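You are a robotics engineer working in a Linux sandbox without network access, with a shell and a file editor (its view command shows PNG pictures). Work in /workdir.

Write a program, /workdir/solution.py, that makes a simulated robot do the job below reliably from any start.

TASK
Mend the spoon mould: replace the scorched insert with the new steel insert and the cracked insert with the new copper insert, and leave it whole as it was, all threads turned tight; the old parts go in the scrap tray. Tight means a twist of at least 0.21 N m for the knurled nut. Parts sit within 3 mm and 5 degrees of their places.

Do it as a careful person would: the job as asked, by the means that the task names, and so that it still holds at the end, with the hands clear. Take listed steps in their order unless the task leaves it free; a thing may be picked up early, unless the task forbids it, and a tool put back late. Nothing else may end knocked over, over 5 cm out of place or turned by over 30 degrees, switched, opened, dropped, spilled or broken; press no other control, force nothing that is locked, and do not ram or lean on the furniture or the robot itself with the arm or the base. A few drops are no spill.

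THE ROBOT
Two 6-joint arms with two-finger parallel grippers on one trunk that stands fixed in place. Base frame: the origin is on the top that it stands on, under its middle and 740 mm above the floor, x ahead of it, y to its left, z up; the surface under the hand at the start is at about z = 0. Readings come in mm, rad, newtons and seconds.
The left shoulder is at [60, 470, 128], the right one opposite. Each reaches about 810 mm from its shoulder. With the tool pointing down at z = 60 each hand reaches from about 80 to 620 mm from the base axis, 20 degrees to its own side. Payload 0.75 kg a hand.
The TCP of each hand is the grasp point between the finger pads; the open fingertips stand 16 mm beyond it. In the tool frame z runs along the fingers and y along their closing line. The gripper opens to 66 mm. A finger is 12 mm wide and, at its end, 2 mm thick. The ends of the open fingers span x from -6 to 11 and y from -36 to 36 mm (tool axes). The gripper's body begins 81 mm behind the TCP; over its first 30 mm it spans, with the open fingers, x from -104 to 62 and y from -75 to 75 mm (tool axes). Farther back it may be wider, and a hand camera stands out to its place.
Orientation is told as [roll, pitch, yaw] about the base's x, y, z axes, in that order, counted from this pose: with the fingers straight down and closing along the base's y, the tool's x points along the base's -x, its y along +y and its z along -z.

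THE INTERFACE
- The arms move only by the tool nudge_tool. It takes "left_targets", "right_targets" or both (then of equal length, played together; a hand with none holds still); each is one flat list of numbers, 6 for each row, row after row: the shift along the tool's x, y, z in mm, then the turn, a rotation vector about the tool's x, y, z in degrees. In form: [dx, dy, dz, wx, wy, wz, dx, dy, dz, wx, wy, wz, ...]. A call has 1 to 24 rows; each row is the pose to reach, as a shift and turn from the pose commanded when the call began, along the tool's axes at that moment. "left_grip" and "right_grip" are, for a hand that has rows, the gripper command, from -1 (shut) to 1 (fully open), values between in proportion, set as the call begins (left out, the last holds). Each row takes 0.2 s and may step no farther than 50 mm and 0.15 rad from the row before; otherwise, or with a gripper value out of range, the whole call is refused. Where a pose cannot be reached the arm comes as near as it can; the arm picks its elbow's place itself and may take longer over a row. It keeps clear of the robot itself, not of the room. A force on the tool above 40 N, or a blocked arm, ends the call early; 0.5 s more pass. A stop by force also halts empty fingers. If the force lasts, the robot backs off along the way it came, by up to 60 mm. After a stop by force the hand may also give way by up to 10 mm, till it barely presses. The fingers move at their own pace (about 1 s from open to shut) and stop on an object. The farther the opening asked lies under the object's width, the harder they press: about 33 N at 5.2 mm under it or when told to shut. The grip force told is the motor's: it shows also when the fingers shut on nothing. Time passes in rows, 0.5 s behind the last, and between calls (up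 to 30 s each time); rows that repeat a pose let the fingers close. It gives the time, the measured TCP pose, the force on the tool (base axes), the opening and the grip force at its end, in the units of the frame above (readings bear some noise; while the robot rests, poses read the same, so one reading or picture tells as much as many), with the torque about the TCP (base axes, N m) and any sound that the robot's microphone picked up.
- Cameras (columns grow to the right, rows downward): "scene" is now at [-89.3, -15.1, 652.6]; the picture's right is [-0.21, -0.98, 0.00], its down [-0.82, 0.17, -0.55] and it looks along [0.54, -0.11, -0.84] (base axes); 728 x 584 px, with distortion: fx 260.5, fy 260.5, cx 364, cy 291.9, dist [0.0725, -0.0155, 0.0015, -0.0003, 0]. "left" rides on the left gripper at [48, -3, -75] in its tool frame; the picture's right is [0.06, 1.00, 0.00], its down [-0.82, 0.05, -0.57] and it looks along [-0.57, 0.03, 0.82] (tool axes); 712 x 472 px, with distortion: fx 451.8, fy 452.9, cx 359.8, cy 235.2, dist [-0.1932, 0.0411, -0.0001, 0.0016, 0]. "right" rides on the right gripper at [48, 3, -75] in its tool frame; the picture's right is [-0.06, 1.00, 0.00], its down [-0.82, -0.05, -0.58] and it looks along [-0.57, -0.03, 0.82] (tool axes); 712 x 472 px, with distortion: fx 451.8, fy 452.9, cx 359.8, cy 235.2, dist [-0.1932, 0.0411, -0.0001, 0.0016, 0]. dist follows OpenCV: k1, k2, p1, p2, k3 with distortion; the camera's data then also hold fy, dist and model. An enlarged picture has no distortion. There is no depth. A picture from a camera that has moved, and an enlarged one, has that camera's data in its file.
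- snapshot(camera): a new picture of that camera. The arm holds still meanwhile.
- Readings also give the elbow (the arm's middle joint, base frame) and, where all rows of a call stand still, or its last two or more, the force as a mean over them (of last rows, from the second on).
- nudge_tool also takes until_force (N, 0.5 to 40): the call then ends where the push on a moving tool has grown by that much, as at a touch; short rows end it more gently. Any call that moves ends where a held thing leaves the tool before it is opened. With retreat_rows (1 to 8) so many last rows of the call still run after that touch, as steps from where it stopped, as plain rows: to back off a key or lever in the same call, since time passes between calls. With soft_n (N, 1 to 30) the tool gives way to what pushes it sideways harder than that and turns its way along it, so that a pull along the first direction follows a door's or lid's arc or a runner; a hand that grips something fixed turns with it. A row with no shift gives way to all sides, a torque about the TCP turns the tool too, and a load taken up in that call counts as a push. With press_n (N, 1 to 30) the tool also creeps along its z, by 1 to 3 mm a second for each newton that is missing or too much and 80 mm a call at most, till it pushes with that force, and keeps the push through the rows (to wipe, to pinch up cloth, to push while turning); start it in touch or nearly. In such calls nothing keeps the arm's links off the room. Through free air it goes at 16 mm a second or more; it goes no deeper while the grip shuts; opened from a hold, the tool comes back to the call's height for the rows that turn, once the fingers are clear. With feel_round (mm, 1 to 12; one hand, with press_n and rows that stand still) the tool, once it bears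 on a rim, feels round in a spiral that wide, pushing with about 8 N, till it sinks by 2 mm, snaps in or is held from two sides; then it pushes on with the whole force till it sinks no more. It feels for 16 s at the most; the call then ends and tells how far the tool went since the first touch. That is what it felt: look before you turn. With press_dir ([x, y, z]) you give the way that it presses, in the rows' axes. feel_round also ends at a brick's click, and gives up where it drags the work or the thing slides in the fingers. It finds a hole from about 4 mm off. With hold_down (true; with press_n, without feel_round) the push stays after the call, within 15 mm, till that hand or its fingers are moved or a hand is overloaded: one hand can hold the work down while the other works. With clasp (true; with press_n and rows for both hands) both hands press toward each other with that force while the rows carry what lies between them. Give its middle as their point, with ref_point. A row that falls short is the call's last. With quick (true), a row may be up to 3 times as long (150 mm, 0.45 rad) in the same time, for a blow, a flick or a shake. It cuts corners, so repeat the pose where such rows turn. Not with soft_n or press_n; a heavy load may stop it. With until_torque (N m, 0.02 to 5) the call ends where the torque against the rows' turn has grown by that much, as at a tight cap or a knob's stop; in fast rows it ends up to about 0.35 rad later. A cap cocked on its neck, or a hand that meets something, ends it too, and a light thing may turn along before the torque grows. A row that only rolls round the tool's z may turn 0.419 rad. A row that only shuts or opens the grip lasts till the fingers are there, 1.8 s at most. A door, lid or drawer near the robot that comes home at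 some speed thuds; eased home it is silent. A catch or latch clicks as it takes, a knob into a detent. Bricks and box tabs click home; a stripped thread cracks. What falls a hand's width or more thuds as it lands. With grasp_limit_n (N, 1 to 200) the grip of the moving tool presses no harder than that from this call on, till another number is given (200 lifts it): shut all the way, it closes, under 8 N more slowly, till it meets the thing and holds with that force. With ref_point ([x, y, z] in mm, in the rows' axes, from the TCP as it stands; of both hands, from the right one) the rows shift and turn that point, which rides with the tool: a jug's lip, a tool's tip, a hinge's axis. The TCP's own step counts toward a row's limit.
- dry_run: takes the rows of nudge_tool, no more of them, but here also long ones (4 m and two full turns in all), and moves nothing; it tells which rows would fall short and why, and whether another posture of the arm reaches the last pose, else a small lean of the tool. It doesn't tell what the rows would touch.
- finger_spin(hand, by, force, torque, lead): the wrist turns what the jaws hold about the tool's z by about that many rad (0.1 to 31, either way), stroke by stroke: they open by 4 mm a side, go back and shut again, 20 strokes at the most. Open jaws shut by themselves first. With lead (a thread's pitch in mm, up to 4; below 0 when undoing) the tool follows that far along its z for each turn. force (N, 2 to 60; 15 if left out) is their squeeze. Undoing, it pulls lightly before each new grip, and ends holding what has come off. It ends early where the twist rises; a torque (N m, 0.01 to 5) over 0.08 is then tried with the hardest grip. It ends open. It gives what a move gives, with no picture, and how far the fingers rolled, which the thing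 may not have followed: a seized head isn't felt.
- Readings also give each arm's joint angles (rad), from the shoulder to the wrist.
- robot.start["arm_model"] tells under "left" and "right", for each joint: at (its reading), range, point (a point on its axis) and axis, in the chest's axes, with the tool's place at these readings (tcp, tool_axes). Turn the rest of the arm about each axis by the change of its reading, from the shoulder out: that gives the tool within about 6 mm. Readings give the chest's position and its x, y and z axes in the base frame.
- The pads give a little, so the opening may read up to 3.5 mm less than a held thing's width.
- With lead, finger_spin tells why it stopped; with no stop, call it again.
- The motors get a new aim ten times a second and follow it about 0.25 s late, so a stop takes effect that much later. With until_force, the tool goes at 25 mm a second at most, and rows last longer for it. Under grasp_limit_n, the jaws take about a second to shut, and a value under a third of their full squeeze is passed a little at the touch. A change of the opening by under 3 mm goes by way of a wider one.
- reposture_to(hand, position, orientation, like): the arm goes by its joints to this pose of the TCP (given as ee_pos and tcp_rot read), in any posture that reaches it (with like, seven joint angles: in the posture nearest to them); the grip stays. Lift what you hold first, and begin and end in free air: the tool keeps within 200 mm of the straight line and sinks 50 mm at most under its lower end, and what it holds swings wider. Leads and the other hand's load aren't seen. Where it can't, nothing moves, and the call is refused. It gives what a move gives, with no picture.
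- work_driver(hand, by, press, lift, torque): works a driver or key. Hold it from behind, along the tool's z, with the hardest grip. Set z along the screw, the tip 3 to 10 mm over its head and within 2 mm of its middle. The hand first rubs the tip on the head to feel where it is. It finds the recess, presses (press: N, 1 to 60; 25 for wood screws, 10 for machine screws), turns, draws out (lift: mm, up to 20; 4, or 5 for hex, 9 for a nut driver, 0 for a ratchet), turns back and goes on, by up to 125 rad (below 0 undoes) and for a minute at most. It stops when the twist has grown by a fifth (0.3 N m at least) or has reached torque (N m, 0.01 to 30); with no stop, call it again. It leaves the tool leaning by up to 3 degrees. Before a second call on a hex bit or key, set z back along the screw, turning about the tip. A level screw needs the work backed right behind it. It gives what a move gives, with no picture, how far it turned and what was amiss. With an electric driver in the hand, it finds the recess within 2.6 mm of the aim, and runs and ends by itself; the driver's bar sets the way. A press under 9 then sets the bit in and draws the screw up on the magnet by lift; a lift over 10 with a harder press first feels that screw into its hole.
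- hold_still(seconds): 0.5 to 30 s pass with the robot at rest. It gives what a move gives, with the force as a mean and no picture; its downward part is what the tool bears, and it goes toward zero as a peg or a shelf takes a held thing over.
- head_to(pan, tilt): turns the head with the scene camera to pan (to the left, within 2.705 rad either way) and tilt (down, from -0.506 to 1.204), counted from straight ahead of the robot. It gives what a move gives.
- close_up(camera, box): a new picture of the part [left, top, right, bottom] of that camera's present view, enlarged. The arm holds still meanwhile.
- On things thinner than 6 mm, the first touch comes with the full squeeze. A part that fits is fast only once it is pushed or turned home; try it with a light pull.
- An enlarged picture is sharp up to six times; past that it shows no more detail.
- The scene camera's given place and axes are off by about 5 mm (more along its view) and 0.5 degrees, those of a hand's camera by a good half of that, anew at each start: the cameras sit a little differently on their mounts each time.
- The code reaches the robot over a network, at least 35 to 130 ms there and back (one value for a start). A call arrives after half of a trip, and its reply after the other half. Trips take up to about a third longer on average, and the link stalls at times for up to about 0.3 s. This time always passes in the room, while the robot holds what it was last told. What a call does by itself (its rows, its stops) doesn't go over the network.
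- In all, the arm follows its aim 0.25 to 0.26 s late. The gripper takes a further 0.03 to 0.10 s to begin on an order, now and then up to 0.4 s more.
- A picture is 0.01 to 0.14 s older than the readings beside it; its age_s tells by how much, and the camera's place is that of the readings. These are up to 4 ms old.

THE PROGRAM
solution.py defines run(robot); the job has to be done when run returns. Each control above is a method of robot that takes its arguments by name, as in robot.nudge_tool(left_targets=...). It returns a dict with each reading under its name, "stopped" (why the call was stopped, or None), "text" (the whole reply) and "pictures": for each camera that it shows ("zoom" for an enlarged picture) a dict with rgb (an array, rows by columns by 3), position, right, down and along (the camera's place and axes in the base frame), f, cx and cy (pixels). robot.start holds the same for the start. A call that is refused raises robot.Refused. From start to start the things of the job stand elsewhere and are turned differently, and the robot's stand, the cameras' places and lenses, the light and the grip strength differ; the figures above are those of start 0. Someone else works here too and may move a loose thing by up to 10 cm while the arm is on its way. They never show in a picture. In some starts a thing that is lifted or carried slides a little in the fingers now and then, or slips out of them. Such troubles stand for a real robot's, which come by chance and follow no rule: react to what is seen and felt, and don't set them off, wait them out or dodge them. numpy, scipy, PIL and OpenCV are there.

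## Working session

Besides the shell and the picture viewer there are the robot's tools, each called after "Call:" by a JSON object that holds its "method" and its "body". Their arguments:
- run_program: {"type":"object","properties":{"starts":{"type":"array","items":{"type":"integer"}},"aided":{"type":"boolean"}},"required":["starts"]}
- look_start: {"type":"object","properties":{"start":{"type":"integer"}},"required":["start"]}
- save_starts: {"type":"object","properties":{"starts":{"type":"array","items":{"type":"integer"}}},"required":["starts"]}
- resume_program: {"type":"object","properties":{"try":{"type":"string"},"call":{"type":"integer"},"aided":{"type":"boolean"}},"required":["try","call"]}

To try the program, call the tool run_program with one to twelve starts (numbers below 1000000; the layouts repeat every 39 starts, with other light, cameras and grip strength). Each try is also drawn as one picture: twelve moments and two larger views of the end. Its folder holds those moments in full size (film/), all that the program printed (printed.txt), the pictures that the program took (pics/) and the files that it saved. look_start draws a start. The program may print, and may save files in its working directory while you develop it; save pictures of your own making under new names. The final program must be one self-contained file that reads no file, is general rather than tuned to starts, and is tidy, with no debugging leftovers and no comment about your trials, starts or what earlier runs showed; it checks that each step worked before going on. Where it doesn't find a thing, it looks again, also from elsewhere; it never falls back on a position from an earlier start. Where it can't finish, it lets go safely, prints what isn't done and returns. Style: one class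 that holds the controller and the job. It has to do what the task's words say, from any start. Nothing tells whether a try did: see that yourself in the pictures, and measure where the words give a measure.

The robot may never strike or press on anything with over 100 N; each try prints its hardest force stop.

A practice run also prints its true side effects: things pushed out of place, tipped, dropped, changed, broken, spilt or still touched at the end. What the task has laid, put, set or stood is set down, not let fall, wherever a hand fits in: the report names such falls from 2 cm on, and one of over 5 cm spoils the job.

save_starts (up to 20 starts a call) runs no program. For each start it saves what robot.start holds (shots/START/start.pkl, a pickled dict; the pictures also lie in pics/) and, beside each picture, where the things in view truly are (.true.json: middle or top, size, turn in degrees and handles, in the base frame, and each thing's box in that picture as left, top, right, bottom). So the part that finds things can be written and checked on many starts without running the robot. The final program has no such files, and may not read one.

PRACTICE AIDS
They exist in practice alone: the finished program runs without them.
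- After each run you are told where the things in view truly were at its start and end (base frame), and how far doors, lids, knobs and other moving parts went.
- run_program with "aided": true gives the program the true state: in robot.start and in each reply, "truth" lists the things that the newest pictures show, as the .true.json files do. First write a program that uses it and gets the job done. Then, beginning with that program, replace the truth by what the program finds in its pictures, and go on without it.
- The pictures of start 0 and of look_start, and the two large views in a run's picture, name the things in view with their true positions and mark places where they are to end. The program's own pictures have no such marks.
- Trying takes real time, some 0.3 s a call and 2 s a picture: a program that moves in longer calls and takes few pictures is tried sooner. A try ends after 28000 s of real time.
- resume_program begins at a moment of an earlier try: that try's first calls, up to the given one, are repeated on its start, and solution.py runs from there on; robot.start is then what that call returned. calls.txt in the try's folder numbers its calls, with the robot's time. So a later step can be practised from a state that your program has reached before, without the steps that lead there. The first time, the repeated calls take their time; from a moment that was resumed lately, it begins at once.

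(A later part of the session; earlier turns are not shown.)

```bash
cd /workdir; wc -l src/*.py; cat src/a_vision.py
```

```text
  564 src/a_vision.py
  163 src/b_arm.py
  261 src/c_parts.py
  215 src/d_control.py
  705 src/e_job.py
 1908 total
"""Mends the spoon mould: opens it, changes both inserts and closes it again.

Lengths are in mm and poses are 4 x 4 matrices in the base frame. Things are found by fitting
wire models of them to the edges in the camera pictures. The mould is the reference: each look
at it corrects where the cameras and hands are taken to be.
"""
from types import SimpleNamespace

import cv2
import numpy as np
from scipy.spatial.transform import Rotation

IDENTITY = np.eye(4)
DIRECTIONS = 12


# ---------------------------------------------------------------- poses

def pose(position=(0, 0, 0), rotation=IDENTITY[:3, :3]):
    result = np.eye(4)
    result[:3, :3], result[:3, 3] = rotation, position
    return result


def shift(x=0, y=0, z=0):
    return pose((x, y, z))


def turn(axis, degrees):
    return pose(rotation=Rotation.from_euler(axis, degrees, degrees=True).as_matrix())


def inverse(place):
    return pose(-place[:3, :3].T @ place[:3, 3], place[:3, :3].T)


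def moved(place, points):
    return np.asarray(points, float) @ place[:3, :3].T + place[:3, 3]


def twists(vectors):
    """Poses from rows of shift and rotation vector."""
    result = np.tile(IDENTITY, (len(vectors), 1, 1))
    result[:, :3, :3] = Rotation.from_rotvec(vectors[:, 3:]).as_matrix()
    result[:, :3, 3] = vectors[:, :3]
    return result


def rotation_vector(place):
    return Rotation.from_matrix(place[:3, :3]).as_rotvec()


def difference(goal, place):
    """Shift and rotation vector from a pose to a goal, in the axes that both are given in."""
    return np.r_[goal[:3, 3] - place[:3, 3], rotation_vector(goal @ inverse(place))]


def yaw_of(place):
    return np.degrees(np.arctan2(place[1, 0], place[0, 0]))


def tilt_of(place):
    return np.degrees(np.arccos(np.clip(place[2, 2], -1, 1)))


def level(place, z):
    """The same place and heading, lying flat at height z."""
    return shift(place[0, 3], place[1, 3], z) @ turn("z", yaw_of(place))


# ---------------------------------------------------------------- wire models

def polyline(corners, z, closed=True):
    points = [(x, y, z) for x, y in corners]
    return list(zip(points, points[1:] + points[:1] if closed else points[1:]))


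def rectangle(length, width, x=0):
    return [(x + i * length / 2, j * width / 2) for i, j in ((-1, -1), (1, -1), (1, 1), (-1, 1))]


def circle(radius, x=0, sides=24):
    angles = np.arange(sides) * 2 * np.pi / sides
    return list(zip(x + radius * np.cos(angles), radius * np.sin(angles)))


def prism(corners, low, high):
    uprights = [((x, y, low), (x, y, high)) for x, y in corners]
    return polyline(corners, low) + polyline(corners, high) + uprights


def model(lines, boxes=(), posts=()):
    """Points and directions along the edges of a thing, and the solids that it is made of.

    Boxes are (length, width, low, high, x, y). Posts are upright cylinders, given as
    (radius, low, high, x), whose outline counts as an edge.
    """
    points, steps = [], []
    for start, end in np.array(lines, float):
        count = max(1, round(np.linalg.norm(end - start) / 1.2))
        points.append(start + np.outer((np.arange(count) + 0.5) / count, end - start))
        steps.append(np.tile((end - start) / count, (count, 1)))
    return SimpleNamespace(points=np.vstack(points), steps=np.vstack(steps), boxes=boxes, posts=posts)


def bolster_model():
    lines = prism(rectangle(250, 90), 0, 21) + prism(rectangle(180, 63), 21, 29)
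    for side in (-1, 1):
        lines += polyline(rectangle(73.6, 44, 43 * side), 29)
        lines += polyline(circle(4, 102 * side, 12), 21) + polyline(circle(3, 102 * side, 12), 79.5)
    return model(lines, boxes=[(250, 90, 0, 21, 0, 0), (180, 63, 21, 29, 0, 0)],
                 posts=[(4, 21, 78.5, -102), (4, 21, 78.5, 102)])


def insert_model():
    """The spoon's bowl lies toward +x."""
    angles = np.radians(np.linspace(-147.4, 147.4, 30))
    cavity = [*zip(5.3 + 20.5 * np.cos(angles), 13 * np.sin(angles)), (-26, 4.5), (-26, -4.5)]
    lines = prism(rectangle(72, 42), 0, 7) + prism(rectangle(64, 34), 7, 23) + polyline(cavity, 23)
    return model(lines, boxes=[(72, 42, 0, 7, 0, 0), (64, 34, 7, 23, 0, 0)])


def bar_lines():
    """What the frame and the plate have in common: a bar with a hole for each stud."""
    holes = [polyline(circle(4.75, x, 16), z) for x in (-102, 102) for z in (0, 16)]
    return sum(holes, prism(rectangle(240, 56), 0, 16))


def frame_model():
    lines, boxes = bar_lines(), [(20.3, 56, 0, 16, 0, 0)]
    for side in (-1, 1):
        lines += prism(rectangle(65.7, 36.1, 43 * side), 0, 16)
        boxes += [(44.15, 56, 0, 16, 97.925 * side, 0), (240, 9.95, 0, 16, 0, 23.025 * side)]
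    return model(lines, boxes)


def plate_model():
    lines = bar_lines()
    for radius, z in ((21, 16), (21, 19.7), (11, 19.7), (11, 25), (6, 25)):
        lines += polyline(circle(radius, sides=36), z)
    return model(lines, [(240, 56, 0, 16, 0, 0)], posts=[(21, 16, 19.7, 0), (11, 19.7, 25, 0)])


def nut_model():
    lines = []
    for radius, z in ((4.3, 0), (9, 0), (9, 5), (14.7, 5), (14.7, 17), (4.3, 17)):
        lines += polyline(circle(radius, sides=36 if radius > 5 else 16), z)
    return model(lines, posts=[(9, 0, 5, 0), (14.7, 5, 17, 0)])


def tray_model():
    lines, boxes = [], []
    for side in (-1, 1):
        for inset, z in ((0, 30), (3, 30), (0, 0)):
            x, y = side * (65 - inset), side * (85 - inset)
            lines += [((x, -73, z), (x, 73, z)), ((-53, y, z), (53, y, z))]
        boxes += [(3, 170, 0, 30, 63.5 * side, 0), (130, 3, 0, 30, 0, 83.5 * side)]
    return model(lines, boxes + [(130, 170, 0, 4, 0, 0)])


def fingers_model():
    """Edges of the wide open fingers that the hand camera sees, in the tool frame."""
    lines = []
    for side in (-1, 1):
        lines += [((7.7, 33.15 * side, 16.15), (-0.7, 33.0 * side, 16.25)),
                  ((-1.8, 33.1 * side, 15.0), (-19.1, 37.0 * side, -45)),
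                  ((8.6, 35.9 * side, 15.3), (17.2, 51.5 * side, -25))]
    return model(lines)


BOLSTER, INSERT, FRAME, PLATE = bolster_model(), insert_model(), frame_model(), plate_model()
NUT, TRAY, FINGERS = nut_model(), tray_model(), fingers_model()
BOARD = model(polyline(rectangle(620, 190), 6))
GRIPPER = SimpleNamespace(boxes=[(56, 110, -40, 16, 0, 0), (76, 120, -250, -40, 0, 0)], posts=[])


def hides(shape, points, eye):
    """Which points the solids of a shape hide from the eye, all in the shape's frame."""
    skin = 0.15
    rays = eye - points
    rays[np.abs(rays) < 1e-9] = 1e-9
    hidden = np.zeros(len(points), bool)
    for length, width, low, high, x, y in shape.boxes:
        near = ([x - length / 2 + skin, y - width / 2 + skin, low + skin] - points) / rays
        far = ([x + length / 2 - skin, y + width / 2 - skin, high - skin] - points) / rays
        hidden |= (np.maximum(np.minimum(near, far).max(1), 1e-4)
                   < np.minimum(np.maximum(near, far).min(1), 1))
    for radius, low, high, x in shape.posts:
        offset = points[:, :2] - [x, 0]
        a, b = (rays[:, :2] ** 2).sum(1), (offset * rays[:, :2]).sum(1)
        root = np.sqrt(np.maximum(b * b - a * ((offset ** 2).sum(1) - (radius - skin) ** 2), 0))
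        near, far = (low + skin - points[:, 2]) / rays[:, 2], (high - skin - points[:, 2]) / rays[:, 2]
        enter = np.maximum((-b - root) / a, np.minimum(near, far))
        leave = np.minimum((root - b) / a, np.maximum(near, far))
        hidden |= np.maximum(enter, 1e-4) < np.minimum(leave, 1)
    return hidden


def visible_edges(pieces, eye, screens=()):
    """Edge points and directions of placed shapes that neither they nor the screens hide."""
    points, steps = [], []
    for shape, place in pieces:
        points.append(moved(place, shape.points))
        steps.append(shape.steps @ place[:3, :3].T)
        for radius, low, high, x in shape.posts:
            toward = moved(inverse(place), eye)[:2] - [x, 0]
            spread = np.arccos(min(1, radius / np.linalg.norm(toward)))
            for angle in np.arctan2(toward[1], toward[0]) + np.array([-spread, spread]):
                side = [(x + radius * np.cos(angle), radius * np.sin(angle), z)
                        for z in np.arange(low + 0.5, high)]
                points.append(moved(place, side))
                steps.append(np.tile(place[:3, 2], (len(side), 1)))
    points, steps = np.vstack(points), np.vstack(steps)
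    for shape, place in [*pieces, *screens]:
        seen = ~hides(shape, moved(inverse(place), points), moved(inverse(place), eye))
        points, steps = points[seen], steps[seen]
    return points, steps


# ---------------------------------------------------------------- pictures

def make_view(picture):
    axes = np.array([picture["right"], picture["down"], picture["along"]]).T
    height, width = picture["rgb"].shape[:2]
    return SimpleNamespace(
        rgb=picture["rgb"], width=width, height=height, masked=np.zeros((height, width), bool),
        focal=np.array([picture["f"], picture.get("fy", picture["f"])]),
        centre=np.array([picture["cx"], picture["cy"]]),
        lens=np.array(picture.get("dist", np.zeros(5)), float),
        pose=pose(picture["position"], Rotation.from_matrix(axes).as_matrix()))


def project(view, points):
    """Pixels of points given in the camera's frame."""
    depth = np.maximum(points[..., 2], 1.0)
    x, y = points[..., 0] / depth, points[..., 1] / depth
    k1, k2, p1, p2, k3 = view.lens
    r2 = np.minimum(x * x + y * y, 2.5)
    gain = 1 + r2 * (k1 + r2 * (k2 + r2 * k3))
    return np.stack([x * gain + 2 * p1 * x * y + p2 * (r2 + 2 * x * x),
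                     y * gain + p1 * (r2 + 2 * y * y) + 2 * p2 * x * y], -1) * view.focal + view.centre


def pixels_of(view, points):
    return project(view, moved(inverse(view.pose), points))


def on_plane(view, pixels, z):
    """Where pixels of a picture lie on the level plane at height z."""
    rays = cv2.undistortPoints(((pixels - view.centre) / view.focal)[None], np.eye(3), view.lens)
    rays = np.c_[rays.reshape(-1, 2), np.ones(len(pixels))] @ view.pose[:3, :3].T
    return view.pose[:2, 3] + rays[:, :2] * (z - view.pose[2, 3]) / np.minimum(rays[:, 2:], -1e-3)


def mask_fingers(view, mount, opening):
    outline = np.array([(-23.8, 6.4, -45), (-12.6, 3.3, -14.4), (-1.4, 0.1, 16.2), (8.5, 0.1, 16.2),
                        (8.5, 2.2, 16.2), (12.6, 11, -4.4), (16.8, 19.9, -25)])
    mask = np.zeros(view.masked.shape, np.uint8)
    for side in (-1, 1):
        pixels = project(view, moved(inverse(mount), (outline + [0, opening / 2, 0]) * [1, side, 1]))
        border = view.width / 2 + side * (view.width / 2 + 50)
        corners = np.vstack([pixels, (border, pixels[-1, 1] - 15), (border, view.height + 50)])
        cv2.fillPoly(mask, [np.round(corners).astype(np.int32)], 1)
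    view.masked = cv2.dilate(mask, np.ones((7, 7), np.uint8)) > 0


def find_edges(view, known=False):
    """Adds the picture's edge points and, by direction, a map of the one nearest to each pixel.

    Edges at the pixels that are marked as known are left out.
    """
    image = cv2.GaussianBlur(255 * (view.rgb.astype(np.float32) / 255) ** 0.7, (0, 0), 1.0)
    gx, gy = cv2.Scharr(image, cv2.CV_32F, 1, 0) / 32, cv2.Scharr(image, cv2.CV_32F, 0, 1) / 32
    xx, xy, yy = (gx * gx).sum(2), (gx * gy).sum(2), (gy * gy).sum(2)
    slope = np.sqrt(((xx + yy) / 2 + np.hypot((xx - yy) / 2, xy)) / 3)
    xx, xy, yy = (cv2.GaussianBlur(part, (0, 0), 1.0) for part in (xx, xy, yy))
    angle = 0.5 * np.arctan2(2 * xy, xx - yy)
    nx, ny = np.cos(angle), np.sin(angle)
    rows, columns = np.indices(slope.shape, np.float32)
    behind, ahead = (cv2.remap(slope, columns + side * nx, rows + side * ny, cv2.INTER_LINEAR,
                               borderMode=cv2.BORDER_REPLICATE) for side in (-1, 1))
    floor = max(1.1, 3 * np.median(slope))
    ridge = (slope > floor) & (slope >= ahead) & (slope > behind) & ~(view.masked | known)
    _, labels, stats, _ = cv2.connectedComponentsWithStats(ridge.astype(np.uint8))
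    ridge &= stats[labels, cv2.CC_STAT_AREA] >= 6
    rows, columns = np.nonzero(ridge)
    peak = 0.5 * (behind - ahead)[ridge] / ((behind + ahead - 2 * slope)[ridge] - 1e-6)
    view.normals = np.c_[nx[ridge], ny[ridge]]
    view.edges = np.c_[columns, rows] + peak[:, None] * view.normals
    view.strength = np.sqrt(np.minimum(slope[ridge] / (4 * floor), 1))
    view.nearest = np.zeros((DIRECTIONS, *slope.shape), np.int32)
    for index in range(DIRECTIONS):
        off = (angle[ridge] - index * np.pi / DIRECTIONS + np.pi / 2) % np.pi - np.pi / 2
        chosen = np.flatnonzero(np.abs(off) < np.radians(18))
        if len(chosen):
            seeds = np.ones(slope.shape, np.uint8)
            seeds[rows[chosen], columns[chosen]] = 0
            _, labels = cv2.distanceTransformWithLabels(seeds, cv2.DIST_L2, 5,
                                                        labelType=cv2.DIST_LABEL_PIXEL)
            view.nearest[index] = chosen[np.clip(labels - 1, 0, len(chosen) - 1)]
    return view


def colour_mask(view, colour):
    hue, saturation, value = cv2.split(cv2.cvtColor(cv2.blur(view.rgb, (3, 3)), cv2.COLOR_RGB2HSV))
    if colour == "black":
        return value < 0.7 * np.median(value)
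    if colour == "grey":
        return saturation < 85
    low, high, least = {"blue": (96, 124, 65), "green": (55, 92, 55), "red": (-10, 8, 120),
                        "copper": (4, 19, 50), "brown": (5, 26, 65)}[colour]
    return ((hue.astype(int) - low) % 180 <= high - low) & (saturation > least) & (value > 25)


def pixel_index(view, points):
    """Rows and columns of the pixels at which points are seen."""
    pixels = np.clip(pixels_of(view, points), 0, [view.width - 1, view.height - 1])
    return tuple(pixels.round().astype(int).T[::-1])


def colour_share(view, colour, shape, place):
    """How much of the middle of a placed shape has the colour."""
    low, high = shape.points.min(0), shape.points.max(0)
    grid = low + (high - low) * np.mgrid[0.12:0.88:19j, 0.12:0.88:9j, 0.5:0.95:3j].reshape(3, -1).T
    grid = grid[hides(shape, grid, moved(inverse(place), view.pose[:3, 3]))]
    return colour_mask(view, colour)[pixel_index(view, moved(place, grid))].mean()


# ---------------------------------------------------------------- fitting models to pictures

def direction_index(vectors):
    angles = np.arctan2(vectors[..., 1], vectors[..., 0])
    return np.round(angles * DIRECTIONS / np.pi).astype(int) % DIRECTIONS


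def thin_out(view, points, steps, count, margin):
    """At most about so many of the edge points, spread evenly over the picture."""
    pixels = project(view, points)
    lengths = np.linalg.norm(project(view, points + steps) - pixels, axis=1)
    inside = (pixels > -margin) & (pixels < np.array([view.width, view.height]) + margin)
    run = np.cumsum(lengths * (inside.all(1) & (points[:, 2] > 20)))
    keep = np.diff(np.floor(np.r_[0, run] / max(2, run.max(initial=0) / count))) > 0
    return points[keep], steps[keep]


def match(view, motions, points, steps):
    """Pairs the edge points, after each of the motions, with like edges of the picture."""
    rotations = motions[:, :3, :3].transpose(0, 2, 1)
    points = points @ rotations + motions[:, None, :3, 3]
    pixels = project(view, points)
    along = project(view, points + 0.2 * steps @ rotations) - pixels
    along /= np.linalg.norm(along, axis=-1, keepdims=True) + 1e-12
    across = np.stack([-along[..., 1], along[..., 0]], -1)
    columns = np.clip(np.round(pixels[..., 0]).astype(int), 0, view.width - 1)
    rows = np.clip(np.round(pixels[..., 1]).astype(int), 0, view.height - 1)
    seen = ((columns > 2) & (columns < view.width - 3) & (rows > 2) & (rows < view.height - 3)
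            & ~view.masked[rows, columns])
    partner = view.nearest[direction_index(across), rows, columns]
    offset = view.edges[partner] - pixels
    miss = (offset * across).sum(-1)
    distance2 = miss ** 2 + np.maximum(np.abs((offset * along).sum(-1)) - 1, 0) ** 2
    return SimpleNamespace(points=points, pixels=pixels, across=across, miss=miss, seen=seen,
                           distance2=distance2, weight=view.strength[partner] * seen)


def fit(view, pieces, pivot, spread, screens=(), tries=2000):
    """The motion that best lays placed shapes onto the picture's edges, and its score (0 to 1).

    The motion is expected to be of the size of spread: three shifts along, and three turns in
    degrees about, the axes of the pivot. Screens are placed shapes that may hide the pieces.
    """
    to_camera = inverse(view.pose)
    axes = to_camera @ pivot
    spread = np.r_[spread[:3], np.radians(spread[3:])]

    def motions(guesses):
        return axes @ twists(guesses * spread) @ inverse(axes)

    def edges(guess, count, margin):
        motion = view.pose @ motions(guess[None])[0] @ to_camera
        points, steps = visible_edges([(shape, motion @ place) for shape, place in pieces],
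                                      view.pose[:3, 3], screens)
        back = to_camera @ inverse(motion)
        return thin_out(view, moved(back, points), steps @ back[:3, :3].T, count, margin)

    def agreement(pairs, width):
        seen = pairs.seen.sum(1)
        total = (pairs.weight * np.exp(-pairs.distance2 / (2 * width ** 2))).sum(1)
        return total / np.maximum(seen, max(20, 0.7 * np.median(seen)))

    def improve(guesses, points, steps, widths):
        for width in widths:
            pairs = match(view, motions(guesses), points, steps)
            slopes = np.stack([((project(view, pairs.points + 0.01 * axis) - pairs.pixels)
                                * pairs.across).sum(-1) * 100 for axis in axes[:3, :3].T], -1)
            levers = (pairs.points - axes[:3, 3]) @ axes[:3, :3] - (guesses * spread)[:, None, :3]
            jacobian = np.concatenate([slopes, np.cross(levers, slopes)], -1) * spread
            weight = pairs.weight / (width + pairs.distance2 / width) ** 2 * min(1, 80 / len(points))
            weighted = (jacobian * weight[..., None]).transpose(0, 2, 1)
            pull = weighted @ pairs.miss[..., None] - guesses[..., None]
            guesses = guesses + np.linalg.solve(weighted @ jacobian + np.eye(6), pull)[..., 0]
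        scores = agreement(pairs, 1.3)
        best = np.argmax(scores - 0.002 * (guesses ** 2).sum(1))
        return guesses[best], scores[best]

    points, steps = edges(np.zeros(6), 320, 40)
    if len(points) < 20 or not len(view.edges):
        return IDENTITY, 0.0
    guesses = np.random.default_rng(0).normal(size=(tries, 6))
    guesses[0] = 0
    rough = np.concatenate([agreement(match(view, motions(batch), points[::2], steps[::2]), 5)
                            for batch in np.array_split(guesses, 1 + tries // 1000)])
    guesses = guesses[np.r_[0, np.argsort(-rough)[:min(30, tries // 20)]]]
    guess, _ = improve(guesses, points, steps, (6, 5, 4, 3, 3, 2.5, 2, 2, 1.5, 1.5, 1.2, 1.2))
    points, steps = edges(guess, 1200, 40)
    if len(points) < 20:
        return IDENTITY, 0.0
    guess, score = improve(guess[None], points, steps, (2, 1.5, 1.2, 1, 1, 0.8, 0.8, 0.8))
    return view.pose @ motions(guess[None])[0] @ to_camera, score


def refine(view, shape, place, pivot, spreads, screens=(), tries=2000):
    """The fitted pose of one shape and its score; later spreads are tried while the fit is poor."""
    results = []
    for spread in spreads:
        spread = (*spread[:5], 0) if shape is NUT else spread
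        motion, score = fit(view, [(shape, place)], pivot, spread, screens, tries)
        results.append((motion @ place, score))
        if score > 0.55:
            break
    return max(results, key=score_of)


def evidence(view, points, steps):
    """The share of these edges that a picture shows, and that in the direction where it is least."""
    points, steps = moved(inverse(view.pose), points), steps @ view.pose[:3, :3]
    pairs = match(view, IDENTITY[None], *thin_out(view, points, steps, 2000, 0))
    found = (pairs.weight * np.exp(-pairs.distance2 / 3.4))[0]
    weights = (pairs.across[0] @ np.array(circle(1)).T) ** 4 * pairs.seen.T
    return found.sum() / max(20, pairs.seen.sum()), (found @ weights / (weights.sum(0) + 1)).min()


def score_of(result):
    return result[1]


def merit_of(result):
    return result[2]


def without(view, things):
    """A copy of the view that lacks the edges of these things, each a list of placed shapes."""
    known = np.zeros(view.masked.shape, np.uint8)
    for pieces in things:
        motion, score = fit(view, pieces, pieces[0][1], (2, 2, 1, 0.5, 0.5, 1), tries=400)
        if score > 0.4:
            pieces = [(shape, motion @ place) for shape, place in pieces]
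            known[pixel_index(view, visible_edges(pieces, view.pose[:3, 3])[0])] = 1
    return find_edges(SimpleNamespace(**vars(view)), cv2.dilate(known, np.ones((5, 5), np.uint8)) > 0)


# ---------------------------------------------------------------- searching pictures

def edge_plane(view, z, colour, cell, border, barred=()):
    """The picture's edges that border on a colour, laid onto the level plane at height z.

    For each direction there is a map of how close the plane's cells are to such an edge.
    """
    near = cv2.dilate(colour_mask(view, colour).astype(np.uint8), np.ones((7, 7), np.uint8))
    chosen = near[tuple(np.clip(view.edges.astype(int), 0, None).T[::-1])] > 0
    spots = on_plane(view, view.edges, z)
    along = on_plane(view, view.edges + view.normals[:, ::-1] * [1, -1], z) - spots
    chosen &= (spots > [-100, -620]).all(1) & (spots < [620, 520]).all(1)
    for block in barred:
        chosen &= gap(spots, block) > 0
    if not chosen.any():
        return None
    spots, directions = spots[chosen], direction_index(along[chosen])
    origin = spots.min(0) - border
    cells = np.round((spots - origin) / cell).astype(int)
    maps = []
    for index in range(DIRECTIONS):
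        seeds = np.ones(cells.max(0) + int(border / cell), np.uint8)
        seeds[tuple(cells[(directions - index + 1) % DIRECTIONS <= 2].T)] = 0
        maps.append(np.exp(-np.minimum(cv2.distanceTransform(seeds, cv2.DIST_L2, 3), 9) ** 2 / 3))
    return SimpleNamespace(spots=spots, origin=origin, cell=cell, maps=maps)


def slide(plane, points, steps, corner, extent):
    """How many points of an outline lie on edges, for each place of it within a rectangle."""
    starts = np.round((points[:, :2] + corner - plane.origin) / plane.cell).astype(int)
    total = np.zeros((extent / plane.cell).astype(int) + 1, np.float32)
    for (i, j), index in zip(starts, direction_index(steps)):
        total += plane.maps[index][i:i + total.shape[0], j:j + total.shape[1]]
    return total


def peak_of(scores):
    return np.array(np.unravel_index(np.argmax(scores), scores.shape))


def sweep(view, shape, top, floor, colour, count):
    """Rough poses, best first, of a shape that lies flat near the height floor.

    Its edges at the height top are slid and turned over the picture.
    """
    on_top = np.abs(shape.points[:, 2] - top) < 0.1
    every = max(1, on_top.sum() // 70)
    points, steps = shape.points[on_top][::every], shape.steps[on_top][::every]
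    radius = np.linalg.norm(points[:, :2], axis=1).max()
    cell = max(1.5, radius / 50)
    plane = edge_plane(view, floor + top, colour, cell, radius + 4 * cell)
    if plane is None:
        return []
    corner, best, best_yaw = plane.spots.min(0), 0, 0
    for yaw in np.arange(0, 360 if shape is INSERT else 180, np.degrees(2 * cell / radius)):
        rotation = turn("z", yaw)
        total = slide(plane, moved(rotation, points), moved(rotation, steps), corner,
                      np.ptp(plane.spots, axis=0))
        best, best_yaw = np.maximum(best, total), np.where(total > best, yaw, best_yaw)
    found = []
    while len(found) < count and best.max() > 0.3 * len(points):
        i, j = peak = peak_of(best)
        found.append(shift(*(corner + peak * cell), floor) @ turn("z", best_yaw[i, j]))
        cv2.circle(best, (int(j), int(i)), int(20 / cell), 0, -1)
    return found


def sweep_tumbled(view, shape, stances, colour, barred, count):
    """Rough poses, best first, of a shape that lies in one of the stances, with any heading.

    Only their direction from the camera is found, not their distance.
    """
    eye, height, tile = view.pose[:3, 3], 35, 120
    middle = (shape.points.min(0) + shape.points.max(0)) / 2
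    radius = np.linalg.norm(shape.points - middle, axis=1).max()
    cell = np.clip(radius / 18, 1.5, 3.5)
    plane = edge_plane(view, height, colour, cell, 2 * radius + 2 * tile, barred)
    if plane is None:
        return []
    coarse = SimpleNamespace(**{**vars(shape), "points": shape.points[::3], "steps": 3 * shape.steps[::3]})
    turns = [turn("z", yaw) @ stance @ shift(*-middle) for stance in stances
             for yaw in np.arange(0, 360, np.degrees(2.5 * cell / radius))]
    corners, crowds = np.unique(plane.spots // tile * tile, axis=0, return_counts=True)
    found = []
    for corner in corners[np.argsort(-crowds)[:min(12, (crowds > 30).sum())]]:
        centre = np.r_[corner + tile / 2, height]
        slant = (centre - eye) / (centre - eye)[2]
        for place in turns:
            points, steps = visible_edges([(coarse, place)], eye - centre)
            points = points - points[:, 2:] * (points + centre - eye) / (points + centre - eye)[:, 2:]
            steps = steps - steps[:, 2:] * slant
            keep = np.diff(np.r_[0, np.cumsum(np.linalg.norm(steps, axis=1))] // (radius / 6)) > 0
            points, steps = points[keep], steps[keep]
            lengthwise = np.abs(steps @ np.linalg.eigh(steps.T @ steps)[1][:, 2]) > 0.9 * np.linalg.norm(steps, axis=1)
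            shares = [slide(plane, points[some], steps[some], corner, np.full(2, tile)) / max(1, some.sum())
                      for some in (lengthwise, ~lengthwise)]
            merit = (np.sqrt(shares[0] * shares[1]) - 0.4) * len(points) ** 0.5
            found.append((shift(*(corner + peak_of(merit) * cell), height) @ place, merit.max()))
    chosen = []
    for place, _ in sorted(found, key=score_of, reverse=True)[:40 * count]:
        if all(np.linalg.norm(difference(place, other) / [20, 20, 20, 0.5, 0.5, 0.5]) > 1 for other in chosen):
            chosen.append(place)
    return chosen[:count]
```

```bash
cd /workdir; cat src/b_arm.py src/c_parts.py
```

```text
# ---------------------------------------------------------------- the arms

JOINTS = [0, 1, 3, 4, 5, 6]
SLACK = np.array([2.7, 15.5, 6.0, 2.0, 2.8, 3.2]) / 1000
SCATTER = np.array([1.2, 2.0, 2.0, 2.5, 3.0, 4.0]) / 1000
DOUBT = np.r_[np.radians([0.6, 0.5, 0.6, 1.8, 1.5, 2.4]), 4, 4, 1.5]
STILL = 0.0003
ROLL_LIMIT = 2.92
HAND_LENGTH, WRIST_REACH, CLEAR_HEIGHT = 200, 588, 105
POINTING_DOWN = turn("y", 180)
FROM_ABOVE = turn("x", 180)


def make_arm(side, start):
    """An arm's kinematics, with room for what is learnt about it while it works."""
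    links, chest = start["arm_model"][side], np.array(start["chest position"])
    axes = np.array(links["axis"])[JOINTS]
    sign = 1 if side == "left" else -1
    camera = np.array([[0.0598 * sign, 0.9982, 0], [-0.8169, 0.0489 * sign, -0.5746],
                       [-0.5736, 0.0343 * sign, 0.8184]]).T
    pivots = np.array(links["point"])[JOINTS] + chest
    tool_axes = Rotation.from_matrix(np.array(links["tool_axes"]).T).as_matrix()
    return SimpleNamespace(
        side=side, zero=np.array(links["at"])[JOINTS], limits=np.array(links["range"])[JOINTS],
        axes=axes / np.linalg.norm(axes, axis=1)[:, None], pivots=pivots, shoulder=pivots[1],
        tool=pose(links["tcp"] + chest, tool_axes),
        mount=pose((47.65, -2.9 * sign, -75.6), Rotation.from_matrix(camera).as_matrix()),
        rest=shift(300, 440 * sign, 220) @ POINTING_DOWN,
        aim=None, angles=None, sag=np.zeros(6), slack=SLACK.copy(),
        empty_sag=None, bias=np.zeros(6), offset=np.zeros(3), calibrated=False, sighted=False,
        anchored=False, resting=False, held=None, in_hand=None, width=0, makeshift=False)


def forward(arm, angles):
    """The tool's pose and its Jacobian at these joint angles."""
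    rotations = Rotation.from_rotvec(arm.axes * (angles - arm.zero)[:, None]).as_matrix()
    place, axes, pivots = IDENTITY, [], []
    for axis, pivot, rotation in zip(arm.axes, arm.pivots, rotations):
        axes.append(place[:3, :3] @ axis)
        pivots.append(moved(place, pivot))
        place = place @ pose(pivot - rotation @ pivot, rotation)
    place = place @ arm.tool
    return place, np.hstack([np.cross(axes, place[:3, 3] - np.array(pivots)), axes]).T


def solve(arm, goal, angles):
    """The joint angles near the given ones that bring the tool to the goal."""
    for _ in range(40):
        place, jacobian = forward(arm, angles)
        step = np.linalg.lstsq(jacobian, difference(goal, place), rcond=None)[0]
        angles = angles + step * min(1, 0.4 / (np.abs(step).max() + 1e-12))
        if np.abs(step).max() < 1e-5:
            break
    return angles


def wrist_roll(arm, hands):
    """The bearing of upright hands from the shoulder, and their turn from the wrist's middle."""
    toward = hands[..., :2, 3] - arm.shoulder[:2]
    bearing = np.arctan2(toward[..., 1], toward[..., 0])
    return bearing, (np.arctan2(hands[..., 1, 0], hands[..., 0, 0]) - bearing) % (2 * np.pi) - np.pi


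def posture(arm, goal):
    """Joint angles for a goal, with the elbow up and the wrist's roll within half a turn."""
    bearing, roll = wrist_roll(arm, goal)
    seed = np.array([bearing * arm.axes[0, 2], 0.3, 1.5, 0, 1.3, roll * np.sign(arm.axes[5, 2])])
    angles = solve(arm, goal, seed)
    angles[5] = (angles[5] + np.pi) % (2 * np.pi) - np.pi
    return angles


def leaned(arm, goal):
    """The goal, with the tool leaning outward as far as the arm needs to reach it."""
    for _ in range(40):
        toward = arm.shoulder - moved(goal, (0, 0, -HAND_LENGTH))
        if np.linalg.norm(toward) < WRIST_REACH:
            break
        axis = np.cross(toward, goal[:3, 2])
        lean = Rotation.from_rotvec(axis / np.linalg.norm(axis) * 0.01).as_matrix()
        goal = pose(goal[:3, 3], lean @ goal[:3, :3])
    return goal


def distance_from(arm, places):
    return np.linalg.norm(places[..., :2, 3] - arm.shoulder[:2], axis=-1)


def best_step(slopes, miss):
    """The step of joints that promises the least miss, given that any joint that moves scatters."""
    options = []
    for choice in range(1, 64):
        chosen = (choice >> np.arange(6)) % 2 > 0
        step = np.zeros(6)
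        step[chosen] = np.linalg.lstsq(slopes[:, chosen], miss, rcond=0.01)[0]
        cost = ((miss - slopes @ step) ** 2).sum() + 0.5 * ((slopes * SCATTER * chosen) ** 2).sum()
        options.append((cost, choice, step))
    return min(options)[2]


def hand_at(arm, angles):
    return shift(*arm.offset) @ forward(arm, angles)[0]


def in_reach(arm, hand):
    """A pose of the hand in the arm's own terms, leaning if it has to."""
    return leaned(arm, shift(*-arm.offset) @ hand)


def can_reach(arm, hand):
    """Whether the hand gets to a pose with little lean, a bent wrist and no joint at its end."""
    angles = posture(arm, in_reach(arm, hand))
    spare = np.minimum(angles - arm.limits[:, 0], arm.limits[:, 1] - angles)
    return (np.linalg.norm(difference(hand, hand_at(arm, angles)) * [1, 1, 1, 10, 10, 10]) < 1.5
            and spare.min() > 0.12 and angles[4] > 0.4)


def off_mast(hand):
    """The nearest pose at which the gripper can turn without meeting the head's mast."""
    distance = np.linalg.norm(hand[:2, 3])
    return shift(*(hand[:2, 3] * max(0, 200 / distance - 1))) @ hand


def plan(arm, goals, pace):
    """Joint angles that take the hand along straight lines through the goals, pace apart."""
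    path = [arm.angles]
    for goal in goals:
        goal = in_reach(arm, goal)
        first, last = path[-1], posture(arm, goal)
        start, slopes = forward(arm, first)
        line, way = goal[:3, 3] - start[:3, 3], last - first
        count = np.ceil(max(np.linalg.norm(line) / pace, np.linalg.norm(slopes[3:] @ way) / 0.1, 0.1))
        shares = np.arange(1, count + 1) / count
        if count > 2 and pace > 10:
            shares = np.r_[0.3 / count, shares[:-1], 1 - 0.4 / count, 1 - 0.1 / count, 1]
        for share in shares:
            between = first + share * way
            place = pose(start[:3, 3] + share * line, forward(arm, between)[0][:3, :3])
            path.append(solve(arm, leaned(arm, place), between))
    return path[1:]


def as_rows(start, aims):
    """The same poses, with more between them where a step is too long for one row."""
    rows = []
    for before, after in zip([start, *aims], aims):
        step = difference(inverse(before) @ after, IDENTITY)
        count = int(max(np.linalg.norm(step[:3]) / 48, np.linalg.norm(step[3:]) / 0.14)) + 1
        rows.extend(before @ twists(np.outer(np.arange(1, count + 1) / count, step)))
    return rows


def shoulder_step(arm, angles, rise):
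    """The turn of the shoulder alone that raises the tool by that much."""
    return np.eye(6)[1] * rise / forward(arm, angles)[1][2, 1]


def poised(arm, hand, height):
    """The pose above a hand's pose from which the shoulder alone brings it down there."""
    angles = posture(arm, in_reach(arm, hand))
    return hand_at(arm, angles + shoulder_step(arm, angles, height))


# ---------------------------------------------------------------- the parts and room for them

BOARD_TOP, TRAY_FLOOR = 6, 4
TABLE_VIEWS = [((240, -70, 0), 480), ((270, 130, 0), 300), ((240, -260, 0), 300)]
PITCH, THREAD_LENGTH = 1.25, 7.5
SNUG, TIGHT = 0.3, 0.6
STROKE = PITCH * ROLL_LIMIT / np.pi
AMPLE_ROOM = 25
LOOKOUT = shift(17, 0, -60)
ATTEMPTS = 6


def opening_for(width):
    return min(66, width + 14)


def make_part(name, shape, colour, seat=None):
    """A loose thing; one with a seat, given in the mould's frame, starts out in it.

    Its entry is the height over the seat at which it first meets the mould.
    """
    size, width, grip, entry = next(values for kind, *values in (
        (NUT, (30, 30, 17), 29, (0, 0, 19), 18.6), (INSERT, (72, 42, 23), 34, (-3, 0, 27), 7),
        (PLATE, (240, 56, 16), 56, (-3, 0, 19.5), 34.6), (FRAME, (240, 56, 16), 56, (-3, 0, 19.5), 50.6),
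        (TRAY, (130, 170, 30), 0, (0, 0, 0), 0)) if kind is shape)
    return SimpleNamespace(
        name=name, shape=shape, colour=colour, size=np.array(size, float), width=width, entry=entry,
        long=size[0] > 100, opening=opening_for(width), grip=shift(*grip) @ FROM_ABOVE, seat=seat,
        seated=seat is not None, lost=False, place=None, spot=None, arm=None)


def footprint(part):
    x, y = np.meshgrid(*(np.linspace(-side / 2, side / 2, 2 + int(side / 22)) for side in part.size[:2]))
    return np.c_[x.ravel(), y.ravel(), np.zeros(x.size)]


def middle_of(part):
    return shift(z=part.size[2] / 2)


def hand_outline(opening):
    """A few points on the outside of the gripper, in the tool frame."""
    fingers = [(x, opening / 2 + 2 + 0.43 * (16 - z), z) for x in (-6, 11) for z in (16, 6, -6, -20)]
    points = np.array(fingers + [(x, opening / 2 + 42, -30) for x in (-25, 25)]
                      + [(-35, 75, -81), (35, 75, -81), (62, 20, -66), (-80, 25, -81), (-125, 25, -81),
                         (-45, 45, -200), (45, 45, -200)])
    return np.vstack([points, points * [1, -1, 1]])


def obstacle(place, half, top, radius=0, bottom=-np.inf):
    """An upright block of that half size, grown all round by the radius."""
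    return SimpleNamespace(place=level(place, 0), half=np.array(half), top=top, radius=radius, bottom=bottom)


def outline_of(part):
    return obstacle(part.place, part.size[:2] / 2, 0)


def blocks_of(part, place):
    """The room that a part takes up, and that which the fingers need beside it."""
    top = place[2, 3] + part.size[2]
    if part.shape is NUT:
        return [obstacle(place, (0, 0), top, 28)]
    return [obstacle(place, part.size[:2] / 2, top), obstacle(place, (12, part.opening / 2 + 10), top)]


def gap(points, block):
    """Level distance of points from an obstacle; below zero within it."""
    beyond = np.abs((points[..., :2] - block.place[:2, 3]) @ block.place[:2, :2]) - block.half
    outside = np.linalg.norm(np.maximum(beyond, 0), axis=-1)
    return outside + np.minimum(beyond.max(-1), 0) - block.radius


def distance_to(place, blocks):
    return min(gap(place[:3, 3], block) for block in blocks)


def placed(places, points):
    return points @ places[:, :3, :3].transpose(0, 2, 1) + places[:, None, :3, 3]


def clearance(places, points, blocks):
    """For each of the places, how far these points of a thing stay from the obstacles."""
    points = placed(places, points)
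    room = np.full(len(places), np.inf)
    for block in blocks:
        room = np.minimum(room, np.where(points[..., 2] < block.top + 6, gap(points, block), np.inf).min(1))
    return room


def hand_room(arm, hands, opening, blocks):
    """By how much the hand, at each of the poses, is within reach and clear of the obstacles."""
    distance = distance_from(arm, hands)
    spare_roll = 100 * (ROLL_LIMIT - np.abs(wrist_roll(arm, hands)[1]))
    return np.min([3 * (570 - distance), distance - 170, spare_roll,
                   clearance(hands, hand_outline(opening), blocks)], axis=0)


def free_spots(part, holds, blocks, board):
    """Places where the part lies flat and each (arm, grip) can hold it, and the room they leave."""
    x, y, yaw = (values.ravel() for values in np.mgrid[0:420:10, -380:300:10, 0:360:15])
    spots = twists(np.c_[x, y, 0 * x, 0 * x, 0 * x, np.radians(yaw)])
    spots = spots[(clearance(spots, np.zeros((1, 3)), blocks) > part.size[1] / 2)
                  & np.all([distance_from(arm, spots) < 570 for arm, _ in holds], axis=0)]
    points = placed(spots, footprint(part))
    off_board = gap(points, obstacle(board, (310, 95), BOARD_TOP))
    room = np.minimum(np.maximum(off_board.min(1), -off_board.max(1)) + 5, points[..., 0].min(1) + 30)
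    spots[:, 2, 3] = BOARD_TOP * (off_board.max(1) < 0)
    spots, room = spots[room > 12], room[room > 12]
    room = np.minimum(room, clearance(spots, footprint(part), blocks))
    spots, room = spots[room > 0], room[room > 0]
    for arm, grip in holds:
        room = np.minimum(room, hand_room(arm, spots @ grip, part.opening, blocks))
    return spots[room > 0], np.minimum(room[room > 0], AMPLE_ROOM)


def effort(spots, place):
    """A small cost for carrying a part far, or turning it much, from a place to the spots."""
    turning = 1 - spots[:, :2, 0] @ place[:2, 0]
    return 0.015 * np.linalg.norm(spots[:, :2, 3] - place[:2, 3], axis=1) + 0.5 * turning


def best_pair(part, spots, room, place):
    """Two of the spots that leave the most room for two like parts, and that room."""
    costs = effort(spots, place)
    order = np.argsort(costs - room)[:6000]
    spots, room, costs = spots[order], room[order], costs[order]
    best = -np.inf, None, None, 0
    for first in range(0, len(spots), 1 + len(spots) // 120):
        apart = clearance(spots, footprint(part), blocks_of(part, spots[first]))
        both = np.minimum(np.minimum(room, room[first]), apart + 5)
        worth = both - costs - costs[first]
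        second = np.argmax(worth)
        if worth[second] > best[0]:
            best = worth[second], spots[first], spots[second], both[second]
    return best[1:]


def robot_obstacles(arms):
    """The head's mast and the feet of the arms."""
    return [obstacle(IDENTITY, (0, 0), 700, 55),
            *(obstacle(pose(arm.shoulder), (0, 0), 300, 100) for arm in arms)]


def leaflet_obstacles(board):
    """The leaflet that leans behind the board, and the ground in front of it."""
    back = np.sign(board[0, 1])
    return [obstacle(board @ shift(y=back * 300), (310, 200), 0),
            obstacle(board @ shift(y=back * 380), (310, 200), 300)]


def require(condition, trouble):
    if not condition:
        raise RuntimeError(trouble)


# ---------------------------------------------------------------- parts that have tumbled

def solids_of(shape, place):
    """The blocks that a placed shape is made of; a tilted one is boxed in as a whole."""
    if tilt_of(place) > 5:
        points = moved(inverse(level(place, 0)) @ place, shape.points)
        low, high = points.min(0), points.max(0)
        return [obstacle(level(place, 0) @ pose((low + high) / 2), (high - low)[:2] / 2, high[2])]
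    z = place[2, 3]
    return ([obstacle(place @ shift(x, y), (length / 2, width / 2), z + high, 0, z + low)
             for length, width, low, high, x, y in shape.boxes]
            + [obstacle(place @ shift(x), (0, 0), z + high, radius, z + low)
               for radius, low, high, x in shape.posts])


def air(points, blocks):
    """How far points are from the nearest of the obstacles; below zero within one."""
    nearest, z = np.inf, points[..., 2]
    for block in blocks:
        upright = np.maximum(z - block.top, block.bottom - z)
        nearest = np.minimum(nearest, np.maximum(gap(points, block), upright))
    return nearest


def stances_of(part):
    """Ways in which a dropped part can lie, apart from its heading."""
    pitches = [0] if part.shape is NUT else [0, 12] if part.long else range(0, 90, 20)
    most = 80 if part.shape is FRAME else 180
    return [turn("y", pitch) @ turn("x", roll) for pitch in pitches
            for roll in np.arange(-most, most, 20 / np.cos(np.radians(pitch)))]


def brought_to_rest(shape, place, eye, blocks):
    """The poses, on the line of sight through a pose, at which the shape lies on something."""
    ray = (eye - place[:3, 3]) / (eye - place[:3, 3])[2]
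    places = np.array([shift(*ray * rise) @ place for rise in range(80, -50, -2)])
    points = np.vstack([shape.points[::3] * [scale, scale, 1] for scale in (1, 0.6, 0.25)])
    sunk = (air(placed(places, points), blocks) < -2).mean(1)
    first, last = np.argmax(sunk > 0), np.flatnonzero(sunk < 0.02).max(initial=0)
    return places[[first, last] if last > first + 5 else [(first + last) // 2]]


def pinches(part):
    """Each width at which the fingers can close on a part, with the grips that do so."""
    flatwise, ends = turn("x", 90), (-22, 0, 22)
    if part.shape is NUT:
        middles = {29: [shift(z=z) @ turn("z", yaw) for z in (8, 13) for yaw in range(0, 180, 15)]}
    elif part.long:
        middles = {56: [shift(x, 0, 8) for x in ends],
                   16: [shift(x, y, 8) @ flatwise for x in ends for y in (-18, 18)]}
    else:
        middles = {34: [shift(x, 0, 14) for x in ends], 42: [shift(x, 0, 7) for x in ends],
                   23: [shift(x, y, 11.5) @ flatwise for x in ends for y in (-7, 7)]}
    swings = np.array([turn("z", spin) @ turn("y", angle) @ shift(-3.5, 0, -12)
                       for spin in (0, 180) for angle in range(0, 360, 10)])
    return [(width, np.concatenate([middle @ swings for middle in some])) for width, some in middles.items()]


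def hand_skin(width):
    """Points all over the gripper and the room it closes through, and the margin each needs."""
    opening = opening_for(width)
    fingers = [(x, side * y, 16 - back) for back in range(0, 50, 5) for side in (-1, 1)
               for x in np.linspace(-1.5 - 0.36 * back, 8.5 + 0.2 * back, 3)
               for y in np.linspace(width / 2 + 1 + 0.1 * back, opening / 2 + 2 + 0.43 * back, 4)]
    body = [line for length, breadth, x, low, high in (
        (50, opening + 84, 0, -81, -32), (70, 150, 0, -111, -81), (32, 40, 46, -111, -66),
        (90, 50, -80, -111, -81), (90, 90, 0, -200, -111))
        for line in prism(rectangle(length, breadth, x), low, high)]
    points = np.vstack([fingers, model(body).points[::10]])
    return points, 0.05 * np.linalg.norm(points[:, ::2] - [3.5, 16], axis=1)


def hand_air(hands, width, blocks):
    """How far the open hand, at each of the poses, stays from the obstacles."""
    points, margins = hand_skin(width)
    return (air(placed(hands, points), blocks) - margins).min(1)


def way_in(hands, width, blocks):
    """The same for the whole way from which the hand comes to each of the poses."""
    return np.min([hand_air(hands @ back, width, blocks) for back in (IDENTITY, shift(z=-25), LOOKOUT)], axis=0)


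def righting(part, grips, width):
    """For each grip, the stance nearest to upright in which the hand can put the part down.

    Also returns a cost for how far that stance and the hand are from upright.
    """
    lean, bearing = (np.radians(values.ravel()) for values in np.mgrid[0:86:3, 0:360:10])
    downs = np.c_[np.sin(lean) * np.cos(bearing), np.sin(lean) * np.sin(bearing), np.cos(lean)]
    points, margins = hand_skin(width)
    hand_depth = (downs @ points.T + margins).max(1)
    stances, costs = [], []
    for grip in grips:
        in_part = downs @ grip[:3, :3].T
        depth = (in_part @ part.shape.points[::3].T).max(1)
        tilt = np.degrees(np.arccos(np.clip(-in_part[:, 2], -1, 1)))
        cost = tilt + 0.3 * np.degrees(lean) + 100 * np.maximum(hand_depth + 1 - depth + in_part @ grip[:3, 3], 0)
        best = np.argmin(cost)
        tipping = pose(rotation=Rotation.align_vectors([(0, 0, -1)], [in_part[best]])[0].as_matrix())
        stances.append(shift(*-(tipping @ middle_of(part))[:2, 3], depth[best]) @ tipping)
        costs.append(cost[best])
    return stances, np.array(costs)
```

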